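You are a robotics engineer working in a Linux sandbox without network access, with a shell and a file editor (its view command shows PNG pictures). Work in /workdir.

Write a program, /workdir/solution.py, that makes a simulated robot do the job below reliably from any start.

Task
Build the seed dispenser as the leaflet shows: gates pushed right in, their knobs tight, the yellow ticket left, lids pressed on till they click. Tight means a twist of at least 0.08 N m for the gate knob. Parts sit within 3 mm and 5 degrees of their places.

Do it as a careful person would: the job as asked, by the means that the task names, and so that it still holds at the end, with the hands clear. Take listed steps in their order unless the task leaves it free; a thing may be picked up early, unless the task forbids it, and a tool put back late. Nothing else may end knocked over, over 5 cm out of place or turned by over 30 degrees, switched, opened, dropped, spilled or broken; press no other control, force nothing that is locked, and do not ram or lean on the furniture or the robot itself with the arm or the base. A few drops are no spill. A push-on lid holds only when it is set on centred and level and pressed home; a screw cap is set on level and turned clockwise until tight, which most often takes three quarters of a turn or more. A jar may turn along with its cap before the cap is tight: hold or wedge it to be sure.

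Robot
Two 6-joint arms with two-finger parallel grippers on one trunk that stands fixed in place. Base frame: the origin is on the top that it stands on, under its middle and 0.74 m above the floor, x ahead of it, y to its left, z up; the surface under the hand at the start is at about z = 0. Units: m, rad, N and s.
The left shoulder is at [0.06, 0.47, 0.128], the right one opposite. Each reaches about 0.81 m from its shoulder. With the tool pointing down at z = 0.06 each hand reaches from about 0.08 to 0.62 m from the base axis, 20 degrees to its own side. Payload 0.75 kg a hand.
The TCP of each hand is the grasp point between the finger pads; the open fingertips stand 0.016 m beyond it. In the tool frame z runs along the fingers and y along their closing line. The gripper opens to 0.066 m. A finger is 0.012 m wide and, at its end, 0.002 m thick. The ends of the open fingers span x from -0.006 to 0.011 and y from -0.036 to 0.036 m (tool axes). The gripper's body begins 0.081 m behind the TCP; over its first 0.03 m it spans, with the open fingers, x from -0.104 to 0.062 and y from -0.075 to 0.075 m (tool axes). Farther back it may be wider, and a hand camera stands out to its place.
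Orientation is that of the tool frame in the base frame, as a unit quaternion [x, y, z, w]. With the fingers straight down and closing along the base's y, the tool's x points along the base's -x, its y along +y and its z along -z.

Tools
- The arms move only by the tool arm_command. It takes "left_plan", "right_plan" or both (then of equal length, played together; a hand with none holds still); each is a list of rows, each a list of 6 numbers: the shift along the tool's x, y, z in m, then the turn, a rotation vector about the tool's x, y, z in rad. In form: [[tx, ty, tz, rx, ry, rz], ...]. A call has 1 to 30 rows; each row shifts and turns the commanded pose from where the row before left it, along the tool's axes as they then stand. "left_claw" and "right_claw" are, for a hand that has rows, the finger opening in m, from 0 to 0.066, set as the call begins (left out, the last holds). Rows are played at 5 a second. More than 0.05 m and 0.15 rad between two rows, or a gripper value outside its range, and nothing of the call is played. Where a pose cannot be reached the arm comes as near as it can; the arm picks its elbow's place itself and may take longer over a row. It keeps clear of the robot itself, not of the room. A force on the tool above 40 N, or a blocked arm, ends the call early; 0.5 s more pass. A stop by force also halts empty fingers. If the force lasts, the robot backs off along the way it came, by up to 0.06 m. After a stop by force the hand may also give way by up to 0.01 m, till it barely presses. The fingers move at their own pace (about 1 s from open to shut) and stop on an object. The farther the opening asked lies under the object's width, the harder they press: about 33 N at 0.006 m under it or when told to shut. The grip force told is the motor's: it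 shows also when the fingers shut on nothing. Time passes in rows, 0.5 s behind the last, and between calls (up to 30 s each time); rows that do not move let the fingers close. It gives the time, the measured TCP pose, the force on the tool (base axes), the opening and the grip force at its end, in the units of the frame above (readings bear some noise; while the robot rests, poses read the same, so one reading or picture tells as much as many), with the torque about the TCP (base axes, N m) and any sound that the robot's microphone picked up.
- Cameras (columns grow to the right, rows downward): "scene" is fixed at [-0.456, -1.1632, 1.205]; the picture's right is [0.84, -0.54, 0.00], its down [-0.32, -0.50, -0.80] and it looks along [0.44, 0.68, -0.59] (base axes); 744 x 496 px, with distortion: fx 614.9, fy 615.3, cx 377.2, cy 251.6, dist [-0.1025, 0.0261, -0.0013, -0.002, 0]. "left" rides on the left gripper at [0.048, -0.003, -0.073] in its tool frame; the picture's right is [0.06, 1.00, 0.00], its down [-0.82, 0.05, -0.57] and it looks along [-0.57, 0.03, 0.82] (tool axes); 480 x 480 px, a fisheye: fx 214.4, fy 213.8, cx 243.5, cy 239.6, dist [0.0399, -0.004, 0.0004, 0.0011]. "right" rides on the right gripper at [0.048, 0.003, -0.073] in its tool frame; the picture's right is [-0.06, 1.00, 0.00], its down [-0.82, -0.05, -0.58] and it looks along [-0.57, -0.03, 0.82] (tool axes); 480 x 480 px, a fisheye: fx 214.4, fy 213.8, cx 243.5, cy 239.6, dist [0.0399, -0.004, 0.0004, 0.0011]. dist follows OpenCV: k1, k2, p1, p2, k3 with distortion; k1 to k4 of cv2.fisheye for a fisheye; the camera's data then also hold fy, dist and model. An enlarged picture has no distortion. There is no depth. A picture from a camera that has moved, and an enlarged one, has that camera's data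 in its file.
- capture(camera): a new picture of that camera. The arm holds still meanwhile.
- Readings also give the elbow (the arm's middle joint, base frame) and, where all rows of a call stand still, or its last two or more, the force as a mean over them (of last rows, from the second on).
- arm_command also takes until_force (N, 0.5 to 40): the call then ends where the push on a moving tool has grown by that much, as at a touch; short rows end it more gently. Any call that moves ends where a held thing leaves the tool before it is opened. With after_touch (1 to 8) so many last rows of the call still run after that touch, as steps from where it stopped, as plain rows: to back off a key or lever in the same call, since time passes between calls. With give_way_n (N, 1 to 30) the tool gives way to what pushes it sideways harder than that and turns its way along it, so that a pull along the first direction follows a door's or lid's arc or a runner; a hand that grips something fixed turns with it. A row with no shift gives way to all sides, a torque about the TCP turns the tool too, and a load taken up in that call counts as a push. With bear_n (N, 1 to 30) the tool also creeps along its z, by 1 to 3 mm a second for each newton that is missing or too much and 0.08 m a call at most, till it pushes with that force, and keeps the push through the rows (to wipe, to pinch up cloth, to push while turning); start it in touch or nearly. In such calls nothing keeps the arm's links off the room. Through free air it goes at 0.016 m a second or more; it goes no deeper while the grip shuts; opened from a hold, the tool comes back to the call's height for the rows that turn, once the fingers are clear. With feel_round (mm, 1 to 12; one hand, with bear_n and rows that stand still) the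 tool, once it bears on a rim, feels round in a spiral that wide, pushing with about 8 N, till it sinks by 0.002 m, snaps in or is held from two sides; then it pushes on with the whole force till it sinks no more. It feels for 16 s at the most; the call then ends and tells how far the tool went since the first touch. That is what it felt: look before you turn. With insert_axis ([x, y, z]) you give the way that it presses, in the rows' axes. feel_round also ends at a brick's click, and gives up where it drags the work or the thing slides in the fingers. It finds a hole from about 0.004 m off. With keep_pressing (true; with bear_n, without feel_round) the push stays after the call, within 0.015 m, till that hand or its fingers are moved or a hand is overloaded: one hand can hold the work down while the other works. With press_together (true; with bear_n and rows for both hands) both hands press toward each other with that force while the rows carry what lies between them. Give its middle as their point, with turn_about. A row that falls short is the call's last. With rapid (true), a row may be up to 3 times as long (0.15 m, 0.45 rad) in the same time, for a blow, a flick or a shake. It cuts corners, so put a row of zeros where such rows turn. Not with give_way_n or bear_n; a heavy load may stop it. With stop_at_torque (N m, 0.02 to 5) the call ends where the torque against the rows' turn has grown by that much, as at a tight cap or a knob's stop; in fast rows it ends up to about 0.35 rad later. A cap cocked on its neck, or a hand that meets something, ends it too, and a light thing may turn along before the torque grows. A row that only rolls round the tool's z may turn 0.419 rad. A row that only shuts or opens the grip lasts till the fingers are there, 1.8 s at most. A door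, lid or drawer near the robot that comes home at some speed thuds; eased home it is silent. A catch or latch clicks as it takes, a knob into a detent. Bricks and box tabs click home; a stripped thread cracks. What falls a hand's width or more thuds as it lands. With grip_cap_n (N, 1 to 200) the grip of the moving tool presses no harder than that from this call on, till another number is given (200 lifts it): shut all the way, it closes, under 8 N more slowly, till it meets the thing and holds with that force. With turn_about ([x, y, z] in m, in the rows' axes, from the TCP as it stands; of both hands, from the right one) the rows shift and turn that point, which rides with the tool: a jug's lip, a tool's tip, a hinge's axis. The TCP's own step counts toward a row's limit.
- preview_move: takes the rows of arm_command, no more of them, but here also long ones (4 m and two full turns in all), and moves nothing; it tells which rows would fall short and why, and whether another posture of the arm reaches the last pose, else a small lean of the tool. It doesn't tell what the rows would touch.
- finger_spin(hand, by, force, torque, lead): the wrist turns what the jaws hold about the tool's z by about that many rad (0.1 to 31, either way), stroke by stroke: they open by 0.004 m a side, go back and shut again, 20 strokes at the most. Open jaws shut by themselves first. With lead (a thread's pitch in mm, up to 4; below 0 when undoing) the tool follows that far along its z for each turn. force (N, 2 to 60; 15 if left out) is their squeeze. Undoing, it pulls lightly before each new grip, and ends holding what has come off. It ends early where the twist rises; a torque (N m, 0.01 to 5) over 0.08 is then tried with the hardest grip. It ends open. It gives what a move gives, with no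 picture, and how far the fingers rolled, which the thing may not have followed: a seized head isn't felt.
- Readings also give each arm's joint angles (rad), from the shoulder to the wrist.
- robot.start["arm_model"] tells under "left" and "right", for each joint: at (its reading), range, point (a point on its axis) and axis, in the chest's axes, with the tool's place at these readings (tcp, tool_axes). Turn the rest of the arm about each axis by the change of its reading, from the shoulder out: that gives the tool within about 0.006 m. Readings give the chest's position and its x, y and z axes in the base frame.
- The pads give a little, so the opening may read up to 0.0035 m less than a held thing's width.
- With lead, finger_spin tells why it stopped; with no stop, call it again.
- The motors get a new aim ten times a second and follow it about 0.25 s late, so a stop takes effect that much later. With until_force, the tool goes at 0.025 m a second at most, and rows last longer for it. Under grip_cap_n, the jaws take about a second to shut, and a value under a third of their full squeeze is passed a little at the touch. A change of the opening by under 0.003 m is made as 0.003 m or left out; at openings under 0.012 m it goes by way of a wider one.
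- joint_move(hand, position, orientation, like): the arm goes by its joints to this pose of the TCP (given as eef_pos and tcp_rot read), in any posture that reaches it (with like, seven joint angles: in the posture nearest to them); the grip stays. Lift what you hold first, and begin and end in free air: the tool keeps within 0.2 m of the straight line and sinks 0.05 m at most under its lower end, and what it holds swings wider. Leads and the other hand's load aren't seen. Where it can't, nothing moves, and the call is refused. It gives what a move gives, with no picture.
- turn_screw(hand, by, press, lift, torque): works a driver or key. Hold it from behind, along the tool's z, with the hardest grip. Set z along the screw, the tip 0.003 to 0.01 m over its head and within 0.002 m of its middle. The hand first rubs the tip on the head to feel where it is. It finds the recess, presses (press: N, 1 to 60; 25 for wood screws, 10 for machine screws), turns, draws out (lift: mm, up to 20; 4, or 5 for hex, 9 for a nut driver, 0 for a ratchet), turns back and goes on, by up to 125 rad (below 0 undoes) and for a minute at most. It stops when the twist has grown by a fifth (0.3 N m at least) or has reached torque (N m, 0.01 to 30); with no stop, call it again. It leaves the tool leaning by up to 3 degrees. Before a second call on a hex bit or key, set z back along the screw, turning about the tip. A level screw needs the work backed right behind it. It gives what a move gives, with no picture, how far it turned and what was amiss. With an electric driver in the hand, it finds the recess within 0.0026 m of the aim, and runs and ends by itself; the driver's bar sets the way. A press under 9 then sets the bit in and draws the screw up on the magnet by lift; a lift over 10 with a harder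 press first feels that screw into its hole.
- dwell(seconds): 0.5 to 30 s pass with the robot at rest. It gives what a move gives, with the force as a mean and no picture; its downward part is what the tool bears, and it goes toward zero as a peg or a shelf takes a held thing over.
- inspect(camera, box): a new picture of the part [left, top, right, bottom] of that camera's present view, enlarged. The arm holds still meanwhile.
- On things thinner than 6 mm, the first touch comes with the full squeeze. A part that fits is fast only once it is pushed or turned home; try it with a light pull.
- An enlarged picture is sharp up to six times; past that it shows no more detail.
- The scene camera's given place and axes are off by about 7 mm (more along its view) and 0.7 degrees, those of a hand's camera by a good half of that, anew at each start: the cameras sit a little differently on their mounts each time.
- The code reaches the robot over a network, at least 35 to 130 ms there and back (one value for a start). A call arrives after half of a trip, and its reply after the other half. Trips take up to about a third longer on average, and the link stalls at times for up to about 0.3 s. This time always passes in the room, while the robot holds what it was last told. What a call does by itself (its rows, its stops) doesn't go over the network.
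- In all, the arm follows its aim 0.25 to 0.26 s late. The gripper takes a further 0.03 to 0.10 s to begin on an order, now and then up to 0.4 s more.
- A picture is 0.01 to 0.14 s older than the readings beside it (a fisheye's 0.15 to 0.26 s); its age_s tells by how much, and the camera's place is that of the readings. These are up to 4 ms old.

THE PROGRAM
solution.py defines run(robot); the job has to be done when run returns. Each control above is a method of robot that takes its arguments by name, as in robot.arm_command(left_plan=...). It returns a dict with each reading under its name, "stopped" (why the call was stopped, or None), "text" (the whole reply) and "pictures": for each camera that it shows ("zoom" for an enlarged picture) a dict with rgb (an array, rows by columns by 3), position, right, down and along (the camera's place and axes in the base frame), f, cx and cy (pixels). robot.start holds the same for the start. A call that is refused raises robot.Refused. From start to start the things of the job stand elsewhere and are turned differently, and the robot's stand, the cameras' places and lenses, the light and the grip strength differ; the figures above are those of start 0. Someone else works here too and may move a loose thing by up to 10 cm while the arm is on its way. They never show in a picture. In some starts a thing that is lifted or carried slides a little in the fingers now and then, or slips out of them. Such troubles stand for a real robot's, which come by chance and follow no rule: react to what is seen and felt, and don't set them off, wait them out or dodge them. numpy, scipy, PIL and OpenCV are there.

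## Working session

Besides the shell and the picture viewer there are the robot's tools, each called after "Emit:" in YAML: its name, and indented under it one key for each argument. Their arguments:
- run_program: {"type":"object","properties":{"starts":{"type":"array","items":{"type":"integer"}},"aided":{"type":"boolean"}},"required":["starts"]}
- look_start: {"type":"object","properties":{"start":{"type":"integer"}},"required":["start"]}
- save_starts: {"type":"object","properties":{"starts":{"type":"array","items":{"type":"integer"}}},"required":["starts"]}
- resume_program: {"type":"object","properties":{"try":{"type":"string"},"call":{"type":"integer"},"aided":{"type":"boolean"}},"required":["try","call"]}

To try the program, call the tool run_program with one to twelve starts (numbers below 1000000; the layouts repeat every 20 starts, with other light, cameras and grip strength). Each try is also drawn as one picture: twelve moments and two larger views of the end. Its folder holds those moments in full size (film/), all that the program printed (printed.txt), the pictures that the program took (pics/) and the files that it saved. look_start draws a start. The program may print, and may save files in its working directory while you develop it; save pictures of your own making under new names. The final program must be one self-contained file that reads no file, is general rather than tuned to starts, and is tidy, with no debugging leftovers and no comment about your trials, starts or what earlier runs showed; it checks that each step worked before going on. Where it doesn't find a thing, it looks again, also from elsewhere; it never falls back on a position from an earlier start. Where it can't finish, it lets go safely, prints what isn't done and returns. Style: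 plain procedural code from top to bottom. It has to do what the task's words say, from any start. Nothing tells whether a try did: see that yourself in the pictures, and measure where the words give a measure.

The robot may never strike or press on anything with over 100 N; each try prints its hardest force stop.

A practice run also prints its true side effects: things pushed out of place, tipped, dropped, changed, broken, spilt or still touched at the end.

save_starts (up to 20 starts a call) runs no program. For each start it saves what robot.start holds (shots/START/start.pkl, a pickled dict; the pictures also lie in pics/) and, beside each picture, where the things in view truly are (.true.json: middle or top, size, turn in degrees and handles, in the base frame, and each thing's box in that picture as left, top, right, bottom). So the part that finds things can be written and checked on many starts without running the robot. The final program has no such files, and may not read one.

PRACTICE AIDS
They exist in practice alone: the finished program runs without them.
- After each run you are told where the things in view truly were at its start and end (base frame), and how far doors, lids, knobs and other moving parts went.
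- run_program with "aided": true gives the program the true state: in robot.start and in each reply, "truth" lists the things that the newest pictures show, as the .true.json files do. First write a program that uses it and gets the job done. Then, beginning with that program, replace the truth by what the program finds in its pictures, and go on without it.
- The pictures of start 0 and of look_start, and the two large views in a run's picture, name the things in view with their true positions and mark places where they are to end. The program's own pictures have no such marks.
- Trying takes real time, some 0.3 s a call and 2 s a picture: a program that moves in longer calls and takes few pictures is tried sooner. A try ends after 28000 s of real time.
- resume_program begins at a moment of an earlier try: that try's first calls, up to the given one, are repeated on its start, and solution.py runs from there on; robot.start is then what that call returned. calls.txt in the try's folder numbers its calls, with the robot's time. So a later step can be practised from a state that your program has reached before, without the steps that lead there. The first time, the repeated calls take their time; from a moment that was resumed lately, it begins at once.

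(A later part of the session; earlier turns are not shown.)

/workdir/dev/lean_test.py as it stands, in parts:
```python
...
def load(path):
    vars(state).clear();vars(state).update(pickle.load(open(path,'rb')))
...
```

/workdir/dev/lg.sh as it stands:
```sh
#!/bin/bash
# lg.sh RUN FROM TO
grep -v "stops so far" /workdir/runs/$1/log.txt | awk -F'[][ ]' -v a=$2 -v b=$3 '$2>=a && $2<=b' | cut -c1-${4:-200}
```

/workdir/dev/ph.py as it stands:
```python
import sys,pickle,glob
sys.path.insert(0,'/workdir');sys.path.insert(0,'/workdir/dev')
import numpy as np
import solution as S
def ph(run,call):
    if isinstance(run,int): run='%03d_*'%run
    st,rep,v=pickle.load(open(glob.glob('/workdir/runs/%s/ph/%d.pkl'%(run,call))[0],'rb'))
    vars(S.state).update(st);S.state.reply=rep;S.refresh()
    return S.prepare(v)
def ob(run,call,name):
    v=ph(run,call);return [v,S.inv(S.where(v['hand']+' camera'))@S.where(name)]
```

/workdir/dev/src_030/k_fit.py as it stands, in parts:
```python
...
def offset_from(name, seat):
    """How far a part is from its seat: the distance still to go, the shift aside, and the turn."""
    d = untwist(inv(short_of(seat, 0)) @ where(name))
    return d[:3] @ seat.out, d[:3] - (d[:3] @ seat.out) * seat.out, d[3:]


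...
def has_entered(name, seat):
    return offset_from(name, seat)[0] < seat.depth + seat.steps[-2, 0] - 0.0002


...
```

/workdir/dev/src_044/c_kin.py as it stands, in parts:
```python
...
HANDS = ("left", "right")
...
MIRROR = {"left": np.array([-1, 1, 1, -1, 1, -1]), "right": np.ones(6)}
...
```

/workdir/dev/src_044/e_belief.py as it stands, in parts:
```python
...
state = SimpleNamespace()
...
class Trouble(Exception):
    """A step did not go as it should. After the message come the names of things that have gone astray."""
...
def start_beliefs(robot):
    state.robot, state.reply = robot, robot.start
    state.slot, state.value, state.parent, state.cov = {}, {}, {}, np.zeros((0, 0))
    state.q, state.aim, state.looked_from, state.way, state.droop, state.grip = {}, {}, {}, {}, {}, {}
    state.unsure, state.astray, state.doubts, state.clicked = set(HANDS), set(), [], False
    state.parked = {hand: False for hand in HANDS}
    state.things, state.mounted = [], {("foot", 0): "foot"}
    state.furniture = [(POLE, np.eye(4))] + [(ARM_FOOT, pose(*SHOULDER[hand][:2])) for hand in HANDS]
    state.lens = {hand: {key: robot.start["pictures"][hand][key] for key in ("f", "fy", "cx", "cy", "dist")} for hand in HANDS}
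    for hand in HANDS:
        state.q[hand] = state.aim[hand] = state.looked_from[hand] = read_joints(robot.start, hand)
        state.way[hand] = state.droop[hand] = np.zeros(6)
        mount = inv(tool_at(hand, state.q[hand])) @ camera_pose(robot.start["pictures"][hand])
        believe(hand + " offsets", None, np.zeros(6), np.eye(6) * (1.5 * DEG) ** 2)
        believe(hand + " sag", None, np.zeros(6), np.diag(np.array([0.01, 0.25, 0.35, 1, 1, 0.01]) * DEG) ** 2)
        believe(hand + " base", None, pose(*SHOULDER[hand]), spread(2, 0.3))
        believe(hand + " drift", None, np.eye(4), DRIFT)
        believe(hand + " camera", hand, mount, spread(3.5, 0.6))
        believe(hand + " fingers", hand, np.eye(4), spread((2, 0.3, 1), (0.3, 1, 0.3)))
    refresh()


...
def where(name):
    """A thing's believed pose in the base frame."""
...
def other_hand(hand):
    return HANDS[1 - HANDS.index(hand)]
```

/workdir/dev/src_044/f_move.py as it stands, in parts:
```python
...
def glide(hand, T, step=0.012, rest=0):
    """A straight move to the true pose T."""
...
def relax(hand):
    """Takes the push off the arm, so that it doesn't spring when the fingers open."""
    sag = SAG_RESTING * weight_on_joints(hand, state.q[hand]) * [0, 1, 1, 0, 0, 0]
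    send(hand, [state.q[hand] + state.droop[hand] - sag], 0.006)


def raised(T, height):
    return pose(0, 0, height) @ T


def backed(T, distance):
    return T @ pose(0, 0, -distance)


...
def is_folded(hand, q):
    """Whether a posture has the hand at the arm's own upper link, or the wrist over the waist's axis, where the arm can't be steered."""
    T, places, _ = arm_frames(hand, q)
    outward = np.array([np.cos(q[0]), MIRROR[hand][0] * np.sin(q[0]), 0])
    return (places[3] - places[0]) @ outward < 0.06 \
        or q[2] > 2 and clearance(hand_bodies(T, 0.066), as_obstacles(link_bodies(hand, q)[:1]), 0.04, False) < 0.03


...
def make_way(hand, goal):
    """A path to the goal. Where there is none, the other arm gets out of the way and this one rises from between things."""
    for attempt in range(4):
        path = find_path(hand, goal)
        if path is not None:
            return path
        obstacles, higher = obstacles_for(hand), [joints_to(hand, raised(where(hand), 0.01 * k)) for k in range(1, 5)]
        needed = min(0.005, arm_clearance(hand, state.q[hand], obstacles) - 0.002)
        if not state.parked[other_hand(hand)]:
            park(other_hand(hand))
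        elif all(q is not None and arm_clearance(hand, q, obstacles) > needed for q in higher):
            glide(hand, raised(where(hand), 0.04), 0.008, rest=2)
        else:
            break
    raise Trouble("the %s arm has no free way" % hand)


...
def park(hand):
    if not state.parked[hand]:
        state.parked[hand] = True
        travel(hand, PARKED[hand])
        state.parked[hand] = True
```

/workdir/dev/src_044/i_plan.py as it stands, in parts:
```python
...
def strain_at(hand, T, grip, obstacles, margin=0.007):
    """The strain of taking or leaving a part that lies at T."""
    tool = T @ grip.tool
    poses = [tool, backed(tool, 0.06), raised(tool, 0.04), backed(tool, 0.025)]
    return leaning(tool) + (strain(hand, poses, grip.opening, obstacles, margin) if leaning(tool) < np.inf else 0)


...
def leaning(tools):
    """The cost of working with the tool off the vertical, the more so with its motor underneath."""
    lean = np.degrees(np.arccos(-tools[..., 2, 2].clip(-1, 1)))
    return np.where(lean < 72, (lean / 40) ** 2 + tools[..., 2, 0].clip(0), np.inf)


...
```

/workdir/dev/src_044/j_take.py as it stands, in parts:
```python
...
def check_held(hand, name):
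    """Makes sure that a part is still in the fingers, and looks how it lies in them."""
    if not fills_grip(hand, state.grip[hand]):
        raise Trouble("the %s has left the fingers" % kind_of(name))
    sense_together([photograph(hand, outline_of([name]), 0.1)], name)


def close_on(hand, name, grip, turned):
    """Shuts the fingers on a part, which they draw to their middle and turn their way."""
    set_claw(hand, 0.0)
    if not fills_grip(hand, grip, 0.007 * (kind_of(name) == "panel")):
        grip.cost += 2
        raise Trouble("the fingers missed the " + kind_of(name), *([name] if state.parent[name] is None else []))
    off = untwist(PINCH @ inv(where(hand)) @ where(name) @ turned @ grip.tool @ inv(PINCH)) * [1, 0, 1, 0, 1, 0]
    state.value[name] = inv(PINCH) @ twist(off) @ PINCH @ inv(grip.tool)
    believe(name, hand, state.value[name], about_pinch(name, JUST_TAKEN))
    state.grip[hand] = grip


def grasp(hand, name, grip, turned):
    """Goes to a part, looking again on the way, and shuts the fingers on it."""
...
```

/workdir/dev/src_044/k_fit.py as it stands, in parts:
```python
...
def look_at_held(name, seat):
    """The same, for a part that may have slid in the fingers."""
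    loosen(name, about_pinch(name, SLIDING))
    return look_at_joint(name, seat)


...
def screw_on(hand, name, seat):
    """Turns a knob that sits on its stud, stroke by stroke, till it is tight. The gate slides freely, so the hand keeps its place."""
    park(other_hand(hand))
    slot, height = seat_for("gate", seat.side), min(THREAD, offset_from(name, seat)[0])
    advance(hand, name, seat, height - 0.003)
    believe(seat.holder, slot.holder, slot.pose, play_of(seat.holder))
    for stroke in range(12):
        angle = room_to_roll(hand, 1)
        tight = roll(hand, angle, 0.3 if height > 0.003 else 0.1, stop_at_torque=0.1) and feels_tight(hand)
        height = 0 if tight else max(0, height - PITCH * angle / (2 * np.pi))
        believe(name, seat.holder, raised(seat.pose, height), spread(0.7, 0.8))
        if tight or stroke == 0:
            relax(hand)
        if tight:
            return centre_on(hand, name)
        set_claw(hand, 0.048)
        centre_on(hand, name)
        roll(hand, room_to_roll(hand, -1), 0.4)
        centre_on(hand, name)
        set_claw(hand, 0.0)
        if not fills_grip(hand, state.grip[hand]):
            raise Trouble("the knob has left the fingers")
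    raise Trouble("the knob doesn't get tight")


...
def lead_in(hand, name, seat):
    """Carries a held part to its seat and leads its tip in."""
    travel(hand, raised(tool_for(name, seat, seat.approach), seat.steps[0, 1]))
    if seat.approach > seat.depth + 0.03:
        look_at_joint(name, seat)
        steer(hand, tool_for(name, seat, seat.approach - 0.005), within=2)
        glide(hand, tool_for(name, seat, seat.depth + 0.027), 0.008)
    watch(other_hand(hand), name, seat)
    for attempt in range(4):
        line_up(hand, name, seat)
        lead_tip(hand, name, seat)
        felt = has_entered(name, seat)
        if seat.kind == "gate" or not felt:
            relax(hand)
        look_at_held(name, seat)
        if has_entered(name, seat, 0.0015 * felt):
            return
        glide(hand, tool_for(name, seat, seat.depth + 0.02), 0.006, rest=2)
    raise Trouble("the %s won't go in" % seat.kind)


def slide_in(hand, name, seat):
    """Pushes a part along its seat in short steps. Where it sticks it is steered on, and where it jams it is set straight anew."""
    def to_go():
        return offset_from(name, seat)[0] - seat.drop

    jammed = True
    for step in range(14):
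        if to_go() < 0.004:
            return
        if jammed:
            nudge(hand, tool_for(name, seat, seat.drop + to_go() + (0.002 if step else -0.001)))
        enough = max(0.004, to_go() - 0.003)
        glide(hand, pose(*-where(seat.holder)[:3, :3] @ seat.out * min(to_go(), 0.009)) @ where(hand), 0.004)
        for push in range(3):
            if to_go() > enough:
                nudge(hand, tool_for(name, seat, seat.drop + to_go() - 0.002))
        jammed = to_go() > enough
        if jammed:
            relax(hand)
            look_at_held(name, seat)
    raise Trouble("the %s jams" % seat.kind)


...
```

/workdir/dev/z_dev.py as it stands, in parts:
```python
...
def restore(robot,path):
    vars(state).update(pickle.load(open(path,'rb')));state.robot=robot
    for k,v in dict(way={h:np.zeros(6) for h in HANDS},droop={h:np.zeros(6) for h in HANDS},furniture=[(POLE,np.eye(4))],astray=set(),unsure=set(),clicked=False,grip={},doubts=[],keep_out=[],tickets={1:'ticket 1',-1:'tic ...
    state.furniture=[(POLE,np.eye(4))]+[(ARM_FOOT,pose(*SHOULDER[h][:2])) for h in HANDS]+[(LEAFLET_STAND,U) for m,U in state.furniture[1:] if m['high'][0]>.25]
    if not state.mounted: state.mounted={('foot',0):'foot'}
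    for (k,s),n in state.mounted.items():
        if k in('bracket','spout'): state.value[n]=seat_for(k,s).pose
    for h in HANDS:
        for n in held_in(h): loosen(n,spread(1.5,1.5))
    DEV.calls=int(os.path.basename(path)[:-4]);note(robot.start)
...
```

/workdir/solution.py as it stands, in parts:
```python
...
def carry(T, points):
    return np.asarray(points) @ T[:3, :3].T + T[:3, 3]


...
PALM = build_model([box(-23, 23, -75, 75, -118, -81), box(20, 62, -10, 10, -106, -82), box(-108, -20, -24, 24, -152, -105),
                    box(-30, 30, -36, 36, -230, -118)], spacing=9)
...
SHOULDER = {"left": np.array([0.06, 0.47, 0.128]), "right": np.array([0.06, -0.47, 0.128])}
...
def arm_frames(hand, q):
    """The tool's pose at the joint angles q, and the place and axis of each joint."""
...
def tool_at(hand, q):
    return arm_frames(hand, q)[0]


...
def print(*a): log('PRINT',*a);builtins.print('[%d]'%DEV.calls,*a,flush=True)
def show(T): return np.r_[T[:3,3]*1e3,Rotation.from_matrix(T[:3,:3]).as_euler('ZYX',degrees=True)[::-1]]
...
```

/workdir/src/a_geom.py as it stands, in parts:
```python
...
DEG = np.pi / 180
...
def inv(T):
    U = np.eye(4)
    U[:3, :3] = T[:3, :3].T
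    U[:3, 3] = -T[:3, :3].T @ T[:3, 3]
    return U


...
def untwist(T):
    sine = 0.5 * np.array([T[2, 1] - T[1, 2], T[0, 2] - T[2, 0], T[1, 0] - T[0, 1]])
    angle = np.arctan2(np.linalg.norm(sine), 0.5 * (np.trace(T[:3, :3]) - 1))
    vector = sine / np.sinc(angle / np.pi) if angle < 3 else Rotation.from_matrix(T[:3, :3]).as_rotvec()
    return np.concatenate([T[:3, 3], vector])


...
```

```bash
cd /workdir && grep -h "meet the robot" runs/034_start7/log.txt runs/040_start84/log.txt | cut -c1-220; cat > /tmp/t5.py <<'E'
import sys,glob,re,pickle;sys.path.insert(0,'/workdir/dev')
from ph import *
from solution import *
for f in sorted(glob.glob('/workdir/runs/04[0145]_*/moves.pkl'))+['/workdir/runs/034_start7/moves.pkl']:
    mv=pickle.load(open(f,'rb'))
    if not mv: continue
    m=max(mv,key=lambda m:m[3][2])
    def own(m):
        T,places,_=arm_frames(m[1],m[3]);P=carry(T,PALM['points']);d=P-SHOULDER[m[1]]
        return np.linalg.norm(d,axis=1).min()
    w=min([m for m in mv if m[3][2]>2.0],key=own)
    print(f.split('/')[3],m[0],m[1],'%.2f'%m[3][2],'| nearest to shoulder',w[0],w[1],'%.0f'%(own(w)*1e3),w[3])
E
python /tmp/t5.py | sort -k10 -n | head -16
```

```text
[1323 3866s]    > arm_command left hand out of reach, approached as far as the arm can: row 17 (row 17: the arm would meet the robot's body; short by 0.002 m and 0.07 rad)
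[1225 1747s]    > arm_command left hand out of reach, approached as far as the arm can: row 20 (row 20: the arm would meet the robot's body; short by 0.007 m and 0.017 rad)
[0] 040_start91 140 left 2.39 | nearest to shoulder 141 left 230 [ 0.24 -0.56  2.39 -0.01  0.5   0.01]
[0] 045_start18 165 left 2.01 | nearest to shoulder 162 left 296 [ 0.23  0.22  2.01 -0.05  0.94  0.35]
[0] 045_start19 180 left 2.56 | nearest to shoulder 180 left 164 [ 0.43 -0.79  2.56 -0.    0.63  0.01]
[0] 045_start13 188 left 2.59 | nearest to shoulder 188 left 146 [ 0.33 -0.9   2.59  0.09  0.7  -0.08]
[0] 040_start83 250 left 2.52 | nearest to shoulder 250 left 163 [ 0.97 -0.22  2.52 -0.22  0.73  0.98]
[0] 044_start103 253 left 2.52 | nearest to shoulder 250 left 164 [ 0.97 -0.22  2.52 -0.22  0.73  0.99]
[0] 040_start81 256 left 2.52 | nearest to shoulder 253 left 169 [ 0.76 -0.27  2.5  -0.1   0.76  0.44]
[0] 044_start100 253 left 2.54 | nearest to shoulder 253 left 146 [ 0.72 -0.23  2.54  0.02  0.81  0.84]
[0] 044_start93 253 left 2.50 | nearest to shoulder 253 left 163 [ 0.63 -0.2   2.5   0.05  0.87  0.51]
[0] 045_start21 257 left 2.53 | nearest to shoulder 253 left 169 [ 0.76 -0.27  2.5  -0.1   0.76  0.43]
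[0] 040_start87 258 left 2.43 | nearest to shoulder 256 left 177 [ 0.63 -0.14  2.42  0.    0.88  0.75]
[0] 040_start90 1036 right 2.67 | nearest to shoulder 257 left 108 [ 0.42 -0.46  2.6  -0.04  1.06  0.32]
[0] 044_start92 255 left 2.59 | nearest to shoulder 257 left 135 [ 0.54 -0.39  2.53  0.04  1.01  0.29]
[0] 044_start96 272 left 2.51 | nearest to shoulder 267 left 169 [ 0.75 -0.3   2.48 -0.14  0.87  0.83]
[0] 044_start99 274 left 2.44 | nearest to shoulder 268 left 175 [ 0.95 -0.23  2.4  -0.19  0.91  1.11]
[0] 044_start102 276 left 2.51 | nearest to shoulder 270 left 146 [ 0.96 -0.29  2.47 -0.14  0.93  1.29]
```

```bash
cd /workdir && python /tmp/t5.py | sort -k11 -n | awk '{print}' | sort -t'|' -k2.30 | awk '{print $2,$3,$4,$5,$10,$11,$12}' | sort -k7 -n | head -12; python - <<'E'
import sys,pickle;sys.path.insert(0,'/workdir/dev')
from ph import *
from solution import *
for f,c in (('040_start84',1225),('034_start7',1323)):
    mv=pickle.load(open('/workdir/runs/%s/moves.pkl'%f,'rb'))
    for m in mv:
        if c-3<m[0]<c+3: print(f,m[0],m[1],m[2],m[3],show(tool_at(m[1],m[3])))
E
dev/lg.sh 040_start84 1218 1235 200 | grep -v "accept"
```

```text
040_start84 1225 left 2.83 1225 left 56
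045_start14 466 left 2.81 442 left 56
040_start80 440 left 2.79 440 left 85
040_start90 1036 right 2.67 257 left 108
034_start7 1207 left 2.64 271 right 120
045_start11 306 left 2.62 307 left 132
045_start12 291 left 2.59 288 left 134
044_start92 255 left 2.59 257 left 135
045_start20 365 left 2.55 362 left 142
045_start23 306 left 2.52 322 left 143
040_start82 362 left 2.52 360 left 145
044_start100 253 left 2.54 253 left 146
[0] 040_start84 1223 right [ 0.55 -0.44  1.89 -0.03  1.66  0.52] [ 0.55 -0.44  1.9  -0.03  1.66  0.52] [ 258.79 -355.32  259.31 -178.93    2.1  -178.39]
[0] 040_start84 1225 left [-0.79  0.44  0.28  0.08  2.06 -0.03] [ 0.71 -0.8   2.83 -0.73  1.27  0.95] [206.98 511.23  92.73 145.47  20.71 171.21]
[0] 034_start7 1321 left [ 1.23 -0.56  2.35  0.39  2.06 -2.61] [ 2.97 -0.97  2.22 -0.01  1.66  0.01] [-54.04 448.42 246.89 179.73  13.35  10.64]
[0] 034_start7 1323 left [ 2.97 -0.97  2.22 -0.01  1.66  0.01] [ 1.5  -0.85  2.41  0.24  1.95 -1.68] [  18.65  426.7   193.02 -160.35   16.06   -2.21]
[0] 034_start7 1325 left [ 1.5  -0.85  2.41  0.24  1.95 -1.68] [ 1.34 -0.67  1.77 -0.66  2.07  0.99] [188.75 393.3  370.19 163.59  29.42 174.14]
[1218 1737s]    > arm_command left hand out of reach, approached as far as the arm can: row 2 (row 2: the arm is stretched; short by 0.008 m and 0.017 rad)
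[1223 1743s] STEP lid -1
[1223 1743s]   PLAN lid 1 7.2 right grip [ 0.  0. 17.] yaw 0 tilt 0 False cpu 168
[1223 1743s]   PLAN lid 2 5.2 left grip [ 0.  0. 19.] yaw 0 tilt 50 True cpu 168
[1223 1743s] GRASP left lid 2 grip [ 0.  0. 19.] yaw 0 tilt 50 [ 302.  -20.    0.   -0.   -0. -179.]
[1224 1743s]    > arm_command left hand out of reach, approached as far as the arm can: row 7 (row 7: the arm is stretched; short by 0.011 m and 0.052 rad)
[1225 1747s]    > arm_command left hand out of reach, approached as far as the arm can: row 20 (row 20: the arm would meet the robot's body; short by 0.007 m and 0.017 rad)
[1225 1751s] PRINT Trouble: the left arm is held up.
[1225 1751s] RECOVER {'left': ([], 0.0238), 'right': ([], 0.0238)} set()
[1225 1751s] CHECKPOINT trouble call 1225 real 3296 cpu 169
[1235 1781s] STEP lid -1
[1235 1781s]   PLAN lid 1 7.2 right grip [ 0.  0. 17.] yaw 0 tilt 0 False cpu 169
[1235 1781s]   PLAN lid 2 5.2 left grip [ 0.  0. 19.] yaw 0 tilt 50 True cpu 169
[1235 1781s] GRASP left lid 2 grip [ 0.  0. 19.] yaw 0 tilt 50 [ 302.  -20.    0.   -0.   -0. -179.]
```

```bash
cd /workdir && python - <<'E'
p='src/f_move.py';s=open(p).read()
s=s.replace('''    """Whether a posture has the hand at the arm's own upper link, or the wrist over the waist's axis, where the arm can't be steered."""
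    T, places, _ = arm_frames(hand, q)
    outward = np.array([np.cos(q[0]), MIRROR[hand][0] * np.sin(q[0]), 0])
    return (places[3] - places[0]) @ outward < 0.06 \\
''','''    """Whether a posture has the hand at the arm's own shoulder or upper link, or the wrist over the waist's axis."""
    T, places, _ = arm_frames(hand, q)
    outward = np.array([np.cos(q[0]), MIRROR[hand][0] * np.sin(q[0]), 0])
    return (places[3] - places[0]) @ outward < 0.06 or np.linalg.norm(carry(T, PALM["points"]) - places[0], axis=1).min() < 0.095 \\
''')
open(p,'w').write(s)
p='src/i_plan.py';s=open(p).read()
s=s.replace('''    """The strain of taking or leaving a part that lies at T."""
    tool = T @ grip.tool
    poses = [tool, backed(tool, 0.06), raised(tool, 0.04), backed(tool, 0.025)]
    return leaning(tool) + (strain''','''    """The strain of taking or leaving a part that lies at T. It counts against a grip that it has been tried in vain."""
    tool = T @ grip.tool
    poses = [tool, backed(tool, 0.06), raised(tool, 0.04), backed(tool, 0.025)]
    tries = sum((np.abs(untwist(inv(tool) @ other)) < np.repeat([0.01, 15 * DEG], 3)).all() for other in state.in_vain)
    return 2 * tries + leaning(tool) + (strain''')
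open(p,'w').write(s)
p='src/j_take.py';s=open(p).read()
s=s.replace('''        grip.cost += 2
''','')
s=s.replace('''    park(other_hand(hand))
    grasp(hand, name, grip, turned)
    glide(hand, raised(where(hand), height), 0.008, rest=2)
    check_held(hand, name)
''','''    park(other_hand(hand))
    state.in_vain.append(where(name) @ turned @ grip.tool)
    grasp(hand, name, grip, turned)
    glide(hand, raised(where(hand), height), 0.008, rest=2)
    check_held(hand, name)
    state.in_vain.pop()
''')
open(p,'w').write(s)
p='src/e_belief.py';s=open(p).read()
s=s.replace('''    state.unsure, state.astray, state.doubts, state.clicked = set(HANDS), set(), [], False
''','''    state.unsure, state.astray, state.doubts, state.in_vain, state.clicked = set(HANDS), set(), [], [], False
''')
open(p,'w').write(s)
p='dev/z_dev.py';s=open(p).read()
s=s.replace("doubts=[],","doubts=[],in_vain=[],")
open(p,'w').write(s)
p='dev/ph.py';s=open(p).read()
s=s.replace("vars(S.state).update(st);","vars(S.state).update(st);vars(S.state).setdefault('in_vain',[]);")
open(p,'w').write(s)
E
grep -v "stops so far" runs/045_start18/log.txt | sed -n '/holding grid/,$p' | cut -c1-190 | grep -v "accept\|support" | head -75; cat dev/enter_stats.py
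```

```text
[212 282s] CHECKPOINT holding grid call 212 real 489 cpu 31
[213 285s]     mv go 115.3 aside [162.   94.4   0. ] turn [ 1.  -0.  20.5] F [6.2, -3.3, 0.1] M [-0.01, -0.14, -0.02] e [-0.  -2.9  1.1 -0.1 -0.7  0.5] op 46.9
[214 285s]    > arm_command heard: thud
[214 287s]     mv go 141.4 aside [136.2  79.9   0. ] turn [ 0.6 -0.5 18. ] F [10.5, -6.4, 1.9] M [0.07, 0.16, 0.01] e [ 0.  -2.  -0.3  0.1 -0.2  0.1] op 56.8
[214 287s] DROPPED grid from [565. 224. 157.   1.  -1.  18.] opening 0.0568
[215 288s]     mv go 166.7 aside [131.4  80.8   0. ] turn [ 0.6 -0.3 18. ] F [-8.0, 4.7, -3.0] M [-0.06, -0.08, -0.05] e [ 0.4  0.5 -2.9 -0.4  1.4  0.2] op 56.8
[216 290s]     mv go 167.7 aside [130.9  79.9   0. ] turn [ 0.8 -0.3 17.9] F [-8.2, 4.9, -3.1] M [-0.08, -0.12, -0.03] e [ 0.2  0.1 -1.8 -0.2  0.6  0.2] op 0.0
[217 291s]     mv go 167.8 aside [130.8  79.9   0. ] turn [ 0.8 -0.3 18. ] F [-8.3, 4.5, -3.5] M [-0.07, -0.15, -0.02] e [ 0.2  0.  -1.7 -0.2  0.5  0.2] op 0.0
[217 291s] PRINT Trouble: forced drop of grid.
[217 291s] RECOVER {'left': (['grid'], 0.0), 'right': ([], 0.066)} set()
[217 291s] CHECKPOINT trouble call 217 real 499 cpu 32
[218 292s]     mv go 162.1 aside [132.2  79.8   0. ] turn [ 0.9 -0.4 17.9] F [7.5, -5.6, 3.0] M [0.02, 0.11, -0.01] e [ 0.  -0.8 -2.  -0.1  0.9  0.3] op 0.0
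[219 293s]     mv go 161.6 aside [132.2  79.9   0. ] turn [ 1.  -0.3 17.9] F [7.8, -5.0, 1.3] M [0.03, 0.15, 0.01] e [ 0.  -0.8 -2.1 -0.1  1.   0.3] op 0.0
[223 297s] FIND AGAIN grid [561. 224.   0.   0.   0.  18.]
[225 300s]   NO MATCH #144 l ['rack', 'ticket 1'] (np.float64(0.31), 676)
[225 300s]   NO MATCH #146 l ['hopper 1'] (np.float64(0.25), 1432)
[225 300s] STRAY #148 grid [561. 224.  18.] 0.12 ['0.49/0.35 [588. 234.   7.] [-0. -2. 21.]', '0.47/0.30 [590. 235.   5.] [-3.  1. 19.]', '0.47/0.30 [586. 234.  16.] [ 3.  1. 21.]']
[227 306s] STRAY #149 grid [588. 234.  18.] 0.04 ['0.58/0.53 [592. 234.   9.] [-5.  1. 20.]', '0.55/0.49 [600. 214.   9.] [-3.  0. 21.]', '0.55/0.48 [589. 236.  15.] [-3.  1. 20.]']
[229 313s] STRAY #150 grid [588. 234.  18.] 0.04 ['0.55/0.53 [599. 213.   5.] [-0.  0. 21.]', '0.53/0.51 [591. 234.   5.] [-2. -1. 21.]', '0.56/0.48 [591. 231.   3.] [-3. -1. 22.]']
[229 313s] EXAMINE True
[229 313s] FOUND grid [592. 232.  -0.   0.   0.  21.]
[229 313s] CHECKPOINT found grid call 229 real 538 cpu 43
[230 313s]    > capture taken
[230 313s] TRUTH grid [592. 232.   6.] tilt 0 yaw -69 [{'centre': [0.59, 0.239, 0.007], 'yaw': -69.0, 'tilt': 0}]
[230 313s] STEP grid 0
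[230 313s]   PLAN grid 2.7 left grip [0. 0. 9.] yaw 0 tilt 10 True cpu 44
[230 313s] GRASP left grid grip [0. 0. 9.] yaw 0 tilt 10 [592. 232.  -0.   0.   0.  21.]
[242 336s]   opening 46.9 grip 32.8
[243 338s]     mv go 19.7 aside [162.3  89.8   0. ] turn [ 0.5  0.3 20.5] F [3.8, -2.3, -3.1] M [0.0, -0.07, -0.03] e [ 0.2 -2.8 -0.1 -0.  -0.3  0.3] op 46.9
[244 338s]   in hand [ 1.  -0.  -1.8 -0.9 -0.4  0. ]
[244 338s] CHECKPOINT holding grid call 244 real 568 cpu 44
[245 344s]     mv go 133.9 aside [1.5 0.8 0. ] turn [-0.1  0.2  0.1] F [4.9, -6.0, 0.4] M [0.11, 0.07, 0.01] e [ 0.3 -2.  -0.1 -0.3  0.   0.2] op 46.9
[246 344s]   LOOK grid True go 133.1 aside [2.8 1.4 0. ] turn [0.  0.6 0.3]
[247 345s]     mv go 130.5 aside [-1.8 -0.4  0. ] turn [-0.   0.4  0.4] F [5.5, -6.3, 0.2] M [0.04, 0.13, 0.02] e [ 0.2 -1.8 -0.2 -0.5 -0.   0. ] op 46.9
[248 348s]     mv go 42.8 aside [ 0.4 -0.4  0. ] turn [ 0.3 -0.  -0.5] F [0.5, -0.7, 1.5] M [0.05, 0.09, 0.05] e [-0.  -0.5  0.3 -0.3 -0.6  0.4] op 46.9
[251 356s]   LOOK grid True go 39.3 aside [ 0.4 -0.1  0. ] turn [ 0.6  0.5 -0.4]
[252 358s]     mv go 26.4 aside [ 1.  -0.6  0. ] turn [0.1 0.  0.1] F [1.1, -1.3, 1.5] M [0.04, 0.14, 0.01] e [ 0.  -0.7  0.5 -0.2 -0.7  0.4] op 46.9
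[253 359s]     mv go 22.7 aside [0.3 0.5 0. ] turn [ 0.1 -0.   0.1] F [1.4, -1.5, 1.7] M [0.03, 0.11, 0.02] e [ 0.1 -0.6  0.4 -0.1 -0.6  0.3] op 46.9
[255 359s]   LOOK grid True go 22.4 aside [0.5 0.7 0. ] turn [ 0.2 -0.2  0.1]
[256 361s]     mv go 18.8 aside [-0.4  0.8  0. ] turn [ 0.2 -0.2  0.3] F [0.4, -0.7, 1.9] M [0.07, 0.11, 0.05] e [ 0.1 -0.3  0.1  0.  -0.3  0.1] op 46.9
[257 362s]     mv go 16.5 aside [-1.9  0.2  0. ] turn [ 0.2  0.3 -0.2] F [-0.7, 1.6, 0.9] M [0.11, -0.01, 0.06] e [ 0.2 -0.4 -0.3 -0.3 -0.4  0.6] op 46.9
[258 362s]     mv go 14.2 aside [-0.9  0.9  0. ] turn [ 0.3  0.5 -0.3] F [-2.5, 2.7, 0.9] M [0.09, 0.06, 0.03] e [ 0.1 -0.5 -0.4 -0.5 -0.4  0.7] op 46.9
[259 363s]     mv go 13.6 aside [-0.3  1.   0. ] turn [ 0.4  0.3 -0.1] F [-3.3, 2.6, 0.0] M [0.07, 0.09, 0.02] e [ 0.1 -0.5 -0.5 -0.4 -0.5  0.8] op 46.9
[260 364s]     mv go 12.7 aside [0.2 0.5 0. ] turn [ 0.4  0.4 -0.1] F [-3.5, 3.9, -0.2] M [-0.04, 0.05, 0.03] e [ 0.2 -0.7 -0.4 -0.4 -0.7  0.9] op 46.9
[261 365s]     mv go 12.8 aside [0.3 0.4 0. ] turn [ 0.4  0.4 -0.1] F [-3.4, 4.0, 0.7] M [0.0, 0.06, 0.04] e [ 0.3 -0.7 -0.3 -0.4 -0.7  1. ] op 46.9
[262 366s]     mv go 12.6 aside [ 1.3 -1.4  0. ] turn [0.1 0.  0.4] F [-1.0, -1.1, 0.6] M [0.1, 0.19, 0.07] e [ 0.3 -0.8  0.1 -0.3 -0.6  0.5] op 46.9
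[263 367s]     mv go 11.8 aside [ 1.2 -2.9  0. ] turn [-0.2 -0.2  0.4] F [0.2, -0.8, 6.7] M [-0.24, 0.26, 0.06] e [ 0.1 -0.8  0.4 -0.3 -0.3  0.1] op 46.9
[263 367s] ENTER grid True go 11.8 aside [ 1.2 -2.9  0. ] turn [-0.2 -0.2  0.4]
[263 367s] ENTER grid True go 11.8 aside [ 1.2 -2.9  0. ] turn [-0.2 -0.2  0.4]
[265 367s]   LOOK grid True go 12.5 aside [-0.9 -3.2  0. ] turn [-0.4  0.6  0.2]
[265 367s] ENTER grid True go 12.5 aside [-0.9 -3.2  0. ] turn [-0.4  0.6  0.2]
[266 369s]     mv go 12.4 aside [-0.9 -3.3  0. ] turn [-0.5  0.5  0.2] F [2.2, -3.0, 7.4] M [-0.44, 0.28, 0.11] e [-0.1 -0.7  0.4 -0.7  0.2  0. ] op 46.9
[267 370s]     mv go 9.7 aside [-0.5 -3.4  0. ] turn [-0.7  0.3  0.4] F [-4.9, 3.0, 12.9] M [-0.55, 0.23, 0.0] e [-0.1  0.2  0.6 -0.6 -0.6 -0. ] op 46.9
[268 371s]     mv go 8.6 aside [-0.9 -3.5  0. ] turn [-0.7  0.1  0.4] F [-2.5, -0.6, 13.5] M [-0.69, 0.24, 0.01] e [-0.4  0.3  0.7 -0.7 -0.3 -0.6] op 47.3
[269 372s]     mv go 6.0 aside [-0.7 -3.6  0. ] turn [-0.8 -0.3  0.4] F [-5.3, 1.7, 21.6] M [-0.38, 0.26, 0.13] e [-0.5  1.   0.7 -0.6 -0.7 -0.5] op 47.3
[270 373s]     mv go 5.9 aside [-0.6 -3.7  0. ] turn [-0.9 -0.3  0.4] F [-6.5, 1.3, 23.4] M [-0.26, 0.23, 0.22] e [-0.8  1.1  0.9 -0.7 -0.6 -1.2] op 47.3
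[271 374s]     mv go 5.9 aside [-0.6 -3.7  0. ] turn [-0.9 -0.5  0.3] F [-4.3, -0.9, 25.3] M [-0.28, 0.18, 0.26] e [-1.1  1.3  1.  -0.7 -0.1 -1.6] op 47.3
[272 374s]     mv go 5.9 aside [-0.6 -3.7  0. ] turn [-0.9 -0.5  0.3] F [-6.0, -0.4, 23.1] M [-0.72, 0.07, 0.21] e [-1.4  1.4  1.1 -0.8  0.1 -2. ] op 47.3
[273 376s]     mv go 6.0 aside [-0.6 -3.7  0. ] turn [-1.  -0.5  0.3] F [-1.6, 1.2, 0.8] M [-0.24, -0.17, -0.07] e [ 0.  -0.9 -0.4 -0.4  0.   0.2] op 47.3
[275 376s]   SHIFTED grid [-0.8 -0.5  1.3 -3.4  1.3  0.2]
[275 376s]   LOOK grid True go 7.5 aside [-1.6 -4.2  0. ] turn [-4.6  0.9  0.5]
[276 378s]     mv go 10.5 aside [-1.4 -2.2  0. ] turn [-1.9  0.2  0.2] F [-3.6, 3.2, 3.3] M [-0.38, 0.11, -0.09] e [-0.1 -0.1 -0.8 -0.5  0.3  0.1] op 47.3
[277 380s]     mv go 9.2 aside [-1.6 -3.7  0. ] turn [-2.1 -0.   0.4] F [-6.9, 4.2, 13.2] M [-0.47, 0.18, 0.02] e [-0.2  0.5 -0.2 -0.6 -0.7  0. ] op 47.6
[278 380s]     mv go 5.9 aside [-1.4 -3.3  0. ] turn [-1.3 -0.1  0.2] F [-10.0, 7.4, 9.7] M [-1.16, -0.05, -0.12] e [-0.5  0.5 -0.5 -0.8  0.1 -0.3] op 47.6
[279 381s]     mv go 5.9 aside [-1.3 -3.3  0. ] turn [-1.3 -0.1  0.2] F [-12.1, 10.2, 17.8] M [-1.41, 0.28, -0.23] e [-0.5  1.   0.1 -0.9 -1.  -0.1] op 47.6
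[280 382s]     mv go 5.9 aside [-1.4 -3.3  0. ] turn [-1.3 -0.   0.2] F [-13.1, 10.1, 19.5] M [-1.96, 0.46, -0.26] e [-0.7  1.2 -0.1 -1.4 -0.6 -0.4] op 47.6
[281 383s]     mv go 5.9 aside [-1.3 -3.1  0. ] turn [-1.1 -0.2  0.2] F [-15.7, 10.4, 18.7] M [-2.72, 0.28, -0.38] e [-1.   1.5 -0.2 -1.7 -0.3 -0.7] op 47.6
[282 384s]     mv go 5.9 aside [-1.3 -3.1  0. ] turn [-1.1 -0.1  0.3] F [-17.9, 12.1, 20.2] M [-2.71, 0.11, -0.26] e [-1.2  1.7 -0.2 -2.  -0.1 -1. ] op 47.6
[283 386s]     mv go 6.2 aside [-1.4 -2.2  0. ] turn [-0.7 -0.   0.1] F [-1.6, 2.2, 0.1] M [-0.02, -0.02, 0.0] e [ 0.  -0.9 -0.3 -0.2 -0.4  0.5] op 47.6
[285 386s]   SHIFTED grid [ 1.9 -0.3  0.6 -2.8  1.3  0.5]
[285 386s]   LOOK grid True go 7.3 aside [ 0.1 -2.5  0. ] turn [-4.1  1.5  0.5]
[286 388s]     mv go 7.2 aside [0.5 0.6 0. ] turn [-2.3  0.7  0.7] F [-4.8, 6.3, 1.7] M [-1.48, 0.36, -0.33] e [ 0.5 -0.2 -0.9 -0.9  0.7  0.6] op 47.6
[287 389s]     mv go 7.1 aside [0.4 0.5 0. ] turn [-2.3  0.7  0.7] F [-12.0, 12.1, 13.3] M [-2.29, 0.13, -0.55] e [ 0.5  0.4 -0.3 -1.1 -0.5  0.9] op 47.6
[288 390s]     mv go 7.8 aside [0.6 0.5 0. ] turn [-1.7  0.2  1.1] F [-14.6, 16.9, 13.8] M [-3.41, 0.43, -0.79] e [ 0.9  1.  -0.8 -1.6 -0.   0.5] op 47.9
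[289 390s]     mv go 8.4 aside [0.6 0.2 0. ] turn [-1.1  0.   1.2] F [-16.2, 20.2, 16.7] M [-3.56, 0.55, -0.71] e [ 1.1  1.3 -0.9 -1.8 -0.  -0.2] op 47.9
import glob,re,sys,collections
import numpy as np
rows=collections.defaultdict(list)
for log in sorted(glob.glob('/workdir/runs/0*_start*/log.txt')):
    run=log.split('/')[3]
    if int(run[:3])<int(sys.argv[1]): continue
    L=open(log).read().split('\n');cur=None
    for l in L:
        if 'CHECKPOINT holding' in l: cur=dict(run=run,enter=None,looks=0,tries=0,F=0)
        if cur is None: continue
        m=re.search(r'\[(\d+) .*ENTER (\w+).* (True|False) go (\S+) aside \[(.*?)\] turn \[(.*?)\]',l)
        if m:
            if m[3]=='True': cur.update(enter=(int(m[1]),m[2],float(m[4]),np.fromstring(m[5],sep=' '),np.fromstring(m[6],sep=' ')),looks=0,F=0)
            else: cur['enter']=None;cur['tries']+=1
        if 'LOOK' in l: cur['looks']+=1
        m=re.search(r'mv go.* F \[(.*?)\]',l)
        if m: f=np.fromstring(m[1],sep=',');cur['F']=max(cur['F'],np.hypot(*f[:2]))
        if 'CHECKPOINT done' in l or 'PRINT Trouble' in l:
            if cur['enter']: rows[cur['enter'][1]].append((cur,l.split('] ',1)[1][:50]))
            cur=None
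for k,r in rows.items():
    a=np.array([np.abs(c['enter'][3]).max() for c,_ in r]);n=np.array([c['looks'] for c,_ in r])
    print(k,len(r),'aside pct',np.percentile(a,[50,90,99,100]).round(1),'looks',np.bincount(n),'retries',sum(c['tries']>0 for c,_ in r),'Fxy',np.percentile([c['F'] for c,_ in r],[50,90,100]).round())
    for c,l in r:
        if np.abs(c['enter'][3]).max()>2.2 or c['looks']>3: print('     ',c['run'],c['enter'][0],'go',c['enter'][2],c['enter'][3],c['enter'][4],'looks',c['looks'],'F %.0f'%c['F'],l[:40])
```

```bash
cd /workdir && python dev/enter_stats.py 38 | cut -c1-200
```

```text
gate 62 aside pct [0.8 1.6 2.1 2.6] looks [ 0  0 62] retries 4 Fxy [ 8. 11. 20.]
      040_start83 450 go 43.1 [ 0.   2.6 -0.8] [ 0.5 -2.1 -1. ] looks 2 F 10 CHECKPOINT done gate -1 call 466 real 10
knob 47 aside pct [0.3 0.5 0.9 0.9] looks [ 0 47] retries 3 Fxy [0. 0. 0.]
panel 87 aside pct [0.6 1.1 1.6 1.9] looks [ 0  0 87] retries 27 Fxy [ 6.  9. 11.]
pan 42 aside pct [0.6 1.1 1.4 1.6] looks [ 0  0 42] retries 8 Fxy [ 4.  8. 12.]
grid 36 aside pct [0.8 1.6 3.  3.2] looks [ 0  1 34  0  0  0  0  1] retries 12 Fxy [ 6.  8. 27.]
      045_start13 317 go 11.6 [ 2.6 -0.3  0. ] [-0.2 -2.3  0.1] looks 2 F 10 CHECKPOINT done grid 0 call 330 real 755
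      045_start18 265 go 12.5 [-0.9 -3.2  0. ] [-0.4  0.6  0.2] looks 7 F 27 PRINT Trouble: the dispenser is not wher
bracket 33 aside pct [0.4 1.2 1.9 1.9] looks [ 0  0 32  0  0  0  1] retries 7 Fxy [ 8. 10. 15.]
      040_start89 295 go 22.4 [-1.1 -0.1  0. ] [ 0.1  3.3 -0.3] looks 6 F 15 CHECKPOINT done bracket 0 call 342 real 
spout 63 aside pct [0.4 0.8 0.9 1. ] looks [ 0  0 63] retries 3 Fxy [ 8. 10. 11.]
hopper 55 aside pct [0.4 0.6 0.8 0.9] looks [ 0  0 55] retries 7 Fxy [ 8. 10. 11.]
pane 46 aside pct [0.7 1.2 1.4 1.5] looks [ 0  0 46] retries 5 Fxy [8. 9. 9.]
ticket 50 aside pct [0.5 0.9 1.5 1.5] looks [ 0  0 50] retries 3 Fxy [6. 8. 9.]
lid 44 aside pct [0.5 1.  1.4 1.6] looks [ 0 44] retries 6 Fxy [ 7.  9. 10.]
```

```bash
cd /workdir && python - <<'E'
p='src/k_fit.py';s=open(p).read()
s=s.replace('''        if has_entered(name, seat, 0.0015 * felt):
            return
''','''        if has_entered(name, seat, 0.0015 * felt) and np.abs(offset_from(name, seat)[1]).max() < 0.002 + 0.0005 * attempt:
            return
''')
s=s.replace('''    jammed = True
    for step in range(14):
        if to_go() < 0.004:
            return
        if jammed:
''','''    jammed, jams = True, 0
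    for step in range(14):
        if to_go() < 0.004:
            return
        if jammed:
''')
s=s.replace('''            relax(hand)
            look_at_held(name, seat)
    raise Trouble("the %s jams" % seat.kind)
''','''            relax(hand)
            look_at_held(name, seat)
            jams += 1
            if jams > 2 or np.abs(offset_from(name, seat)[1]).max() > 0.003:
                break
    raise Trouble("the %s jams" % seat.kind)
''')
open(p,'w').write(s)
E
dev/lg.sh 040_start89 290 345 170 | grep -v "accept\|support" | head -70
```

```text
[290 344s]     mv go 26.2 aside [0.9 0.3 0. ] turn [-0.  -0.   0.1] F [5.2, -4.5, -1.0] M [0.06, 0.11, 0.0] e [-0.1 -2.4  0.5 -0.  -0.5 -0.2] op 52.6
[291 345s]     mv go 26.6 aside [0.6 1.  0. ] turn [-0.2 -0.4  0.2] F [5.4, -4.4, 4.1] M [0.44, 0.34, 0.0] e [-0.  -2.   0.5  0.1 -0.6 -0.2] op 52.6
[292 346s]     mv go 22.8 aside [-0.1 -0.1  0. ] turn [-0.4 -0.8 -0. ] F [5.4, -5.2, 5.7] M [0.56, 0.3, 0.01] e [-0.1 -1.7  0.4  0.4 -0.5 -0.1] op 52.8
[292 346s] ENTER bracket False go 22.8 aside [-0.1 -0.1  0. ] turn [-0.4 -0.8 -0. ]
[293 347s]     mv go 22.4 aside [ 0.  -0.2  0. ] turn [-0.4 -0.9 -0.1] F [5.0, -4.5, 5.6] M [0.58, 0.32, -0.04] e [-0.2 -1.6  0.5  0.5 -0.6 -0.2] op 52.6
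[293 347s] ENTER bracket True go 22.4 aside [ 0.  -0.2  0. ] turn [-0.4 -0.9 -0.1]
[293 347s] ENTER bracket True go 22.4 aside [ 0.  -0.2  0. ] turn [-0.4 -0.9 -0.1]
[295 347s]   NO MATCH #199 l ['foot', 'pan'] (np.float64(0.28), 193)
[295 347s]   LOOK bracket True go 22.4 aside [-1.1 -0.1  0. ] turn [ 0.1  3.3 -0.3]
[295 347s] ENTER bracket True go 22.4 aside [-1.1 -0.1  0. ] turn [ 0.1  3.3 -0.3]
[296 349s]     mv go 21.9 aside [-0.6 -0.2  0. ] turn [-0.2  1.4 -0.1] F [6.2, -4.0, 5.3] M [0.5, 0.37, -0.02] e [-0.  -1.7  0.7 -0.  -0.7  0.1] op 52.8
[297 350s]     mv go 13.1 aside [1.3 0.4 0. ] turn [-0.4  0.7  0.6] F [3.7, -2.4, 7.2] M [0.55, 0.39, 0.12] e [ 0.  -0.1  0.3  0.3  0.  -0.6] op 53.0
[298 351s]     mv go 10.5 aside [ 4.7 -0.3  0. ] turn [-0.7 -0.1  0.6] F [3.2, -3.8, 16.5] M [0.84, 0.28, 0.14] e [ 0.1  0.2  1.   0.6 -0.2 -0.6] op 52.9
[299 352s]     mv go 11.4 aside [3.5 1.7 0. ] turn [-1.1 -0.5  0.5] F [12.2, -7.9, 7.4] M [0.74, 0.14, 0.11] e [ 0.7 -1.2  0.8  0.3  0.4 -0.2] op 52.8
[300 353s]     mv go 11.6 aside [3.  1.4 0. ] turn [-1.  -0.7  0.7] F [10.6, -5.7, 5.5] M [-0.25, -0.18, 0.0] e [ 1.1 -1.1  1.   0.2  0.4 -0.3] op 52.9
[301 353s]     mv go 11.8 aside [2.6 1.3 0. ] turn [-0.9 -1.1  0.8] F [11.9, -6.3, 7.7] M [0.01, -0.02, 0.08] e [ 1.3 -0.9  1.1  0.4  0.5 -0.6] op 52.9
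[302 354s]     mv go 12.2 aside [2.5 1.3 0. ] turn [-0.9 -1.1  0.7] F [-1.1, 1.1, -2.1] M [0.05, -0.16, -0.02] e [-0.  -0.8 -0.4  0.1  0.1  0. ] op 52.8
[304 354s]   SHIFTED bracket [-5.1  0.4  0.7  0.6 16.9 -0.3]
[304 354s]   LOOK bracket True go 13.4 aside [-2.4  1.9  0. ] turn [-0.1 15.9 -0.1]
[305 357s]     mv go 18.8 aside [-0.2  0.5  0. ] turn [-0.1  5.1 -0. ] F [5.2, -5.1, 3.4] M [0.51, 0.33, 0.05] e [ 0.3 -1.9  0.6 -0.1 -0.6  0.6] op 52.8
[306 358s]     mv go 12.8 aside [1.9 0.6 0. ] turn [ 0.   4.3 -0.1] F [4.9, -2.5, 12.5] M [1.1, 0.62, 0.18] e [ 0.2 -0.1  0.7  0.6 -0.5  0.4] op 52.9
[307 359s]     mv go 11.0 aside [4.9 0.  0. ] turn [-0.1  3.3 -0.9] F [3.3, -1.4, 18.8] M [1.47, 0.67, 0.22] e [ 0.3  0.4  1.2  0.9 -0.6  1.2] op 52.9
[308 360s]     mv go 13.7 aside [2.2 1.7 0. ] turn [-0.5  0.7 -0.9] F [9.3, -6.3, 11.0] M [1.1, 0.62, -0.01] e [ 0.7 -0.9  1.1  0.7 -0.2  2.3] op 52.8
[309 361s]     mv go 13.6 aside [2.2 1.7 0. ] turn [-0.2  0.  -0.8] F [9.3, -4.3, 9.0] M [0.7, 0.4, -0.24] e [ 1.1 -0.7  1.1  0.7 -0.   3.1] op 52.8
[310 362s]     mv go 13.7 aside [2.1 1.4 0. ] turn [-0.1 -0.3 -0.7] F [8.5, -1.9, 12.4] M [0.35, 0.54, -0.51] e [ 1.4 -0.1  1.1  0.8  0.2  3.6] op 52.8
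[311 363s]     mv go 14.0 aside [2.2 1.3 0. ] turn [-0.1 -0.3 -0.7] F [1.0, -0.1, -0.6] M [0.05, 0.03, -0.04] e [-0.  -0.8 -0.3  0.2  0.1 -0.1] op 52.8
[313 363s]   SHIFTED bracket [-5.5  0.2  0.5  0.  14.2  0.8]
[313 363s]   LOOK bracket True go 14.3 aside [-1.8  2.1  0. ] turn [ 0.1 13.2 -0.1]
[314 366s]     mv go 20.7 aside [ 0.2 -0.7  0. ] turn [-0.3  4.2  0.3] F [3.1, -2.4, 4.2] M [-0.26, 0.51, -0.2] e [ 0.2 -1.6  0.7 -0.4 -0.7  0.4] op 52.8
[315 367s]     mv go 19.2 aside [ 1.6 -2.4  0. ] turn [-0.8  3.4  0.2] F [-2.8, 3.5, 16.4] M [-0.31, 0.9, -0.36] e [ 0.1  0.3  1.1 -0.2 -0.7  0.4] op 52.8
[316 368s]     mv go 20.1 aside [0.7 0.3 0. ] turn [-1.2  1.   0.4] F [5.2, -2.9, 5.9] M [-0.69, 0.5, -0.46] e [ 0.5 -1.   1.  -0.4 -0.3  0.2] op 52.8
[317 368s]     mv go 21.0 aside [ 0.6 -0.5  0. ] turn [-1.2  0.   0.4] F [2.0, 0.9, 14.3] M [-0.83, 0.94, -0.48] e [ 0.6  0.1  0.9 -0.3  0.1 -0.3] op 52.8
[318 369s]     mv go 21.2 aside [ 0.7 -0.7  0. ] turn [-1.  -0.4  0.6] F [2.7, 2.8, 11.3] M [-1.28, 0.69, -0.68] e [ 0.5  0.4  0.8  0.1  0.4 -1.1] op 52.8
[319 370s]     mv go 21.4 aside [ 0.7 -0.4  0. ] turn [-1.  -0.4  0.6] F [0.3, 1.9, 1.5] M [-0.37, 0.25, -0.38] e [-0.  -0.7 -0.4  0.1  0.1 -0.1] op 52.6
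[321 370s]   LOOK bracket True go 20.5 aside [-1.5 -0.6  0. ] turn [-1.7  1.8  0.4]
[322 372s]     mv go 21.7 aside [-1.4 -0.4  0. ] turn [-1.2  1.2  0.5] F [-2.4, 4.9, 0.9] M [-0.94, 0.38, -0.67] e [ 0.2 -0.2 -0.6 -0.7  0.2 -0. ] op 52.6
[323 373s]     mv go 21.8 aside [-0.5 -2.5  0. ] turn [-1.2  0.7  0.3] F [-6.5, 6.6, 11.9] M [-0.4, 1.0, -0.34] e [-0.1  0.2  0.6 -0.8 -1.   0.7] op 52.6
[324 374s]     mv go 21.8 aside [ 0.4 -2.4  0. ] turn [-1.2  0.1  0.4] F [-4.9, 5.1, 14.9] M [-0.46, 0.95, -0.26] e [-0.1  0.3  0.8 -0.8 -0.9  0.2] op 52.8
[325 374s]     mv go 21.8 aside [ 1.1 -1.8  0. ] turn [-1.2 -0.5  0.5] F [-3.4, 1.6, 16.1] M [-0.63, 0.95, -0.27] e [-0.2  0.4  0.8 -0.2 -0.4 -1. ] op 52.8
[326 375s]     mv go 21.6 aside [ 1.4 -1.4  0. ] turn [-1.2 -0.6  0.5] F [-1.4, 2.2, 16.5] M [-0.83, 0.84, -0.42] e [-0.2  0.5  0.8  0.2  0.1 -1.7] op 52.8
[327 377s]     mv go 21.8 aside [ 1.4 -0.1  0. ] turn [-1.  -0.4  0.7] F [-1.3, 4.6, 0.3] M [-0.51, 0.12, -0.41] e [ 0.1 -0.7 -0.3 -0.1 -0.2  0.2] op 52.6
[329 377s]   LOOK bracket True go 21.3 aside [ 0.4 -0.4  0. ] turn [-1.5  1.3  0.5]
[330 378s]     mv go 23.4 aside [ 0.5 -1.7  0. ] turn [-1.   0.4  0.2] F [0.5, -0.1, -0.7] M [-0.16, 0.02, -0.07] e [ 0.2 -0.8 -0.2 -0.3  0.1  0.1] op 52.6
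[331 379s]     mv go 12.6 aside [ 0.  -1.6  0. ] turn [-0.4  0.9  0.1] F [-0.5, 0.6, 0.8] M [0.12, 0.16, -0.01] e [ 0.1 -0.7  0.2 -0.7 -0.6  0.8] op 52.6
[332 380s]     mv go 0.8 aside [ 0.1 -1.   0. ] turn [0.1 0.7 0.1] F [-0.4, 0.6, 1.2] M [0.21, 0.05, 0.05] e [-0.  -0.6 -0.  -0.  -0.6  0.3] op 52.6
[333 381s]     mv go 0.2 aside [ 0.7 -1.   0. ] turn [ 0.2 -0.1 -0.1] F [1.2, -2.2, 3.7] M [0.64, 0.09, 0.42] e [-0.1 -1.6  0.3  0.  -0.8  0.4] op 52.6
[334 383s]     mv go 0.2 aside [ 0.7 -0.9  0. ] turn [-0.1 -0.9 -0.4] F [-2.9, -0.7, 11.8] M [1.35, 0.7, 0.81] e [-0.2 -0.5  0.4  0.2 -1.2  0.9] op 52.6
[335 384s]     mv go 0.2 aside [ 0.7 -0.8  0. ] turn [-0.1 -0.9 -0.5] F [-1.8, 3.2, 1.5] M [0.27, 0.18, 0.09] e [-0.  -0.7 -0.5  0.1  0.2  0. ] op 52.6
[337 384s]   LOOK bracket True go -0.1 aside [ 0.3 -0.8  0. ] turn [-0.1 -0.6 -0.4]
[337 384s]   SITS bracket True (0.0015,) proud 0.6 go -0.1 aside [ 0.3 -0.8  0. ] turn [-0.1 -0.6 -0.4]
[342 389s]   LOOK bracket True go -0.3 aside [-0.4  0.4  0. ] turn [ 0.  -0.  -0.3]
[342 389s]   SITS bracket True () proud -0.2 go -0.3 aside [-0.4  0.4  0. ] turn [ 0.  -0.  -0.3]
[342 389s] CHECKPOINT done bracket 0 call 342 real 761 cpu 34
[342 389s] STEP spout -1
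[342 389s]   PLAN spout 1 1.3 left grip [ 0.  0. 60.] yaw 0 tilt 10 True cpu 35
[342 389s]   PLAN spout 2 3.9 left grip [ 0.  0. 61.] yaw 0 tilt 40 True cpu 35
[343 396s] GRASP left spout 1 grip [ 0.  0. 60.] yaw 0 tilt 10 [366. -12.  -0.   0.  -0.  -0.]
```

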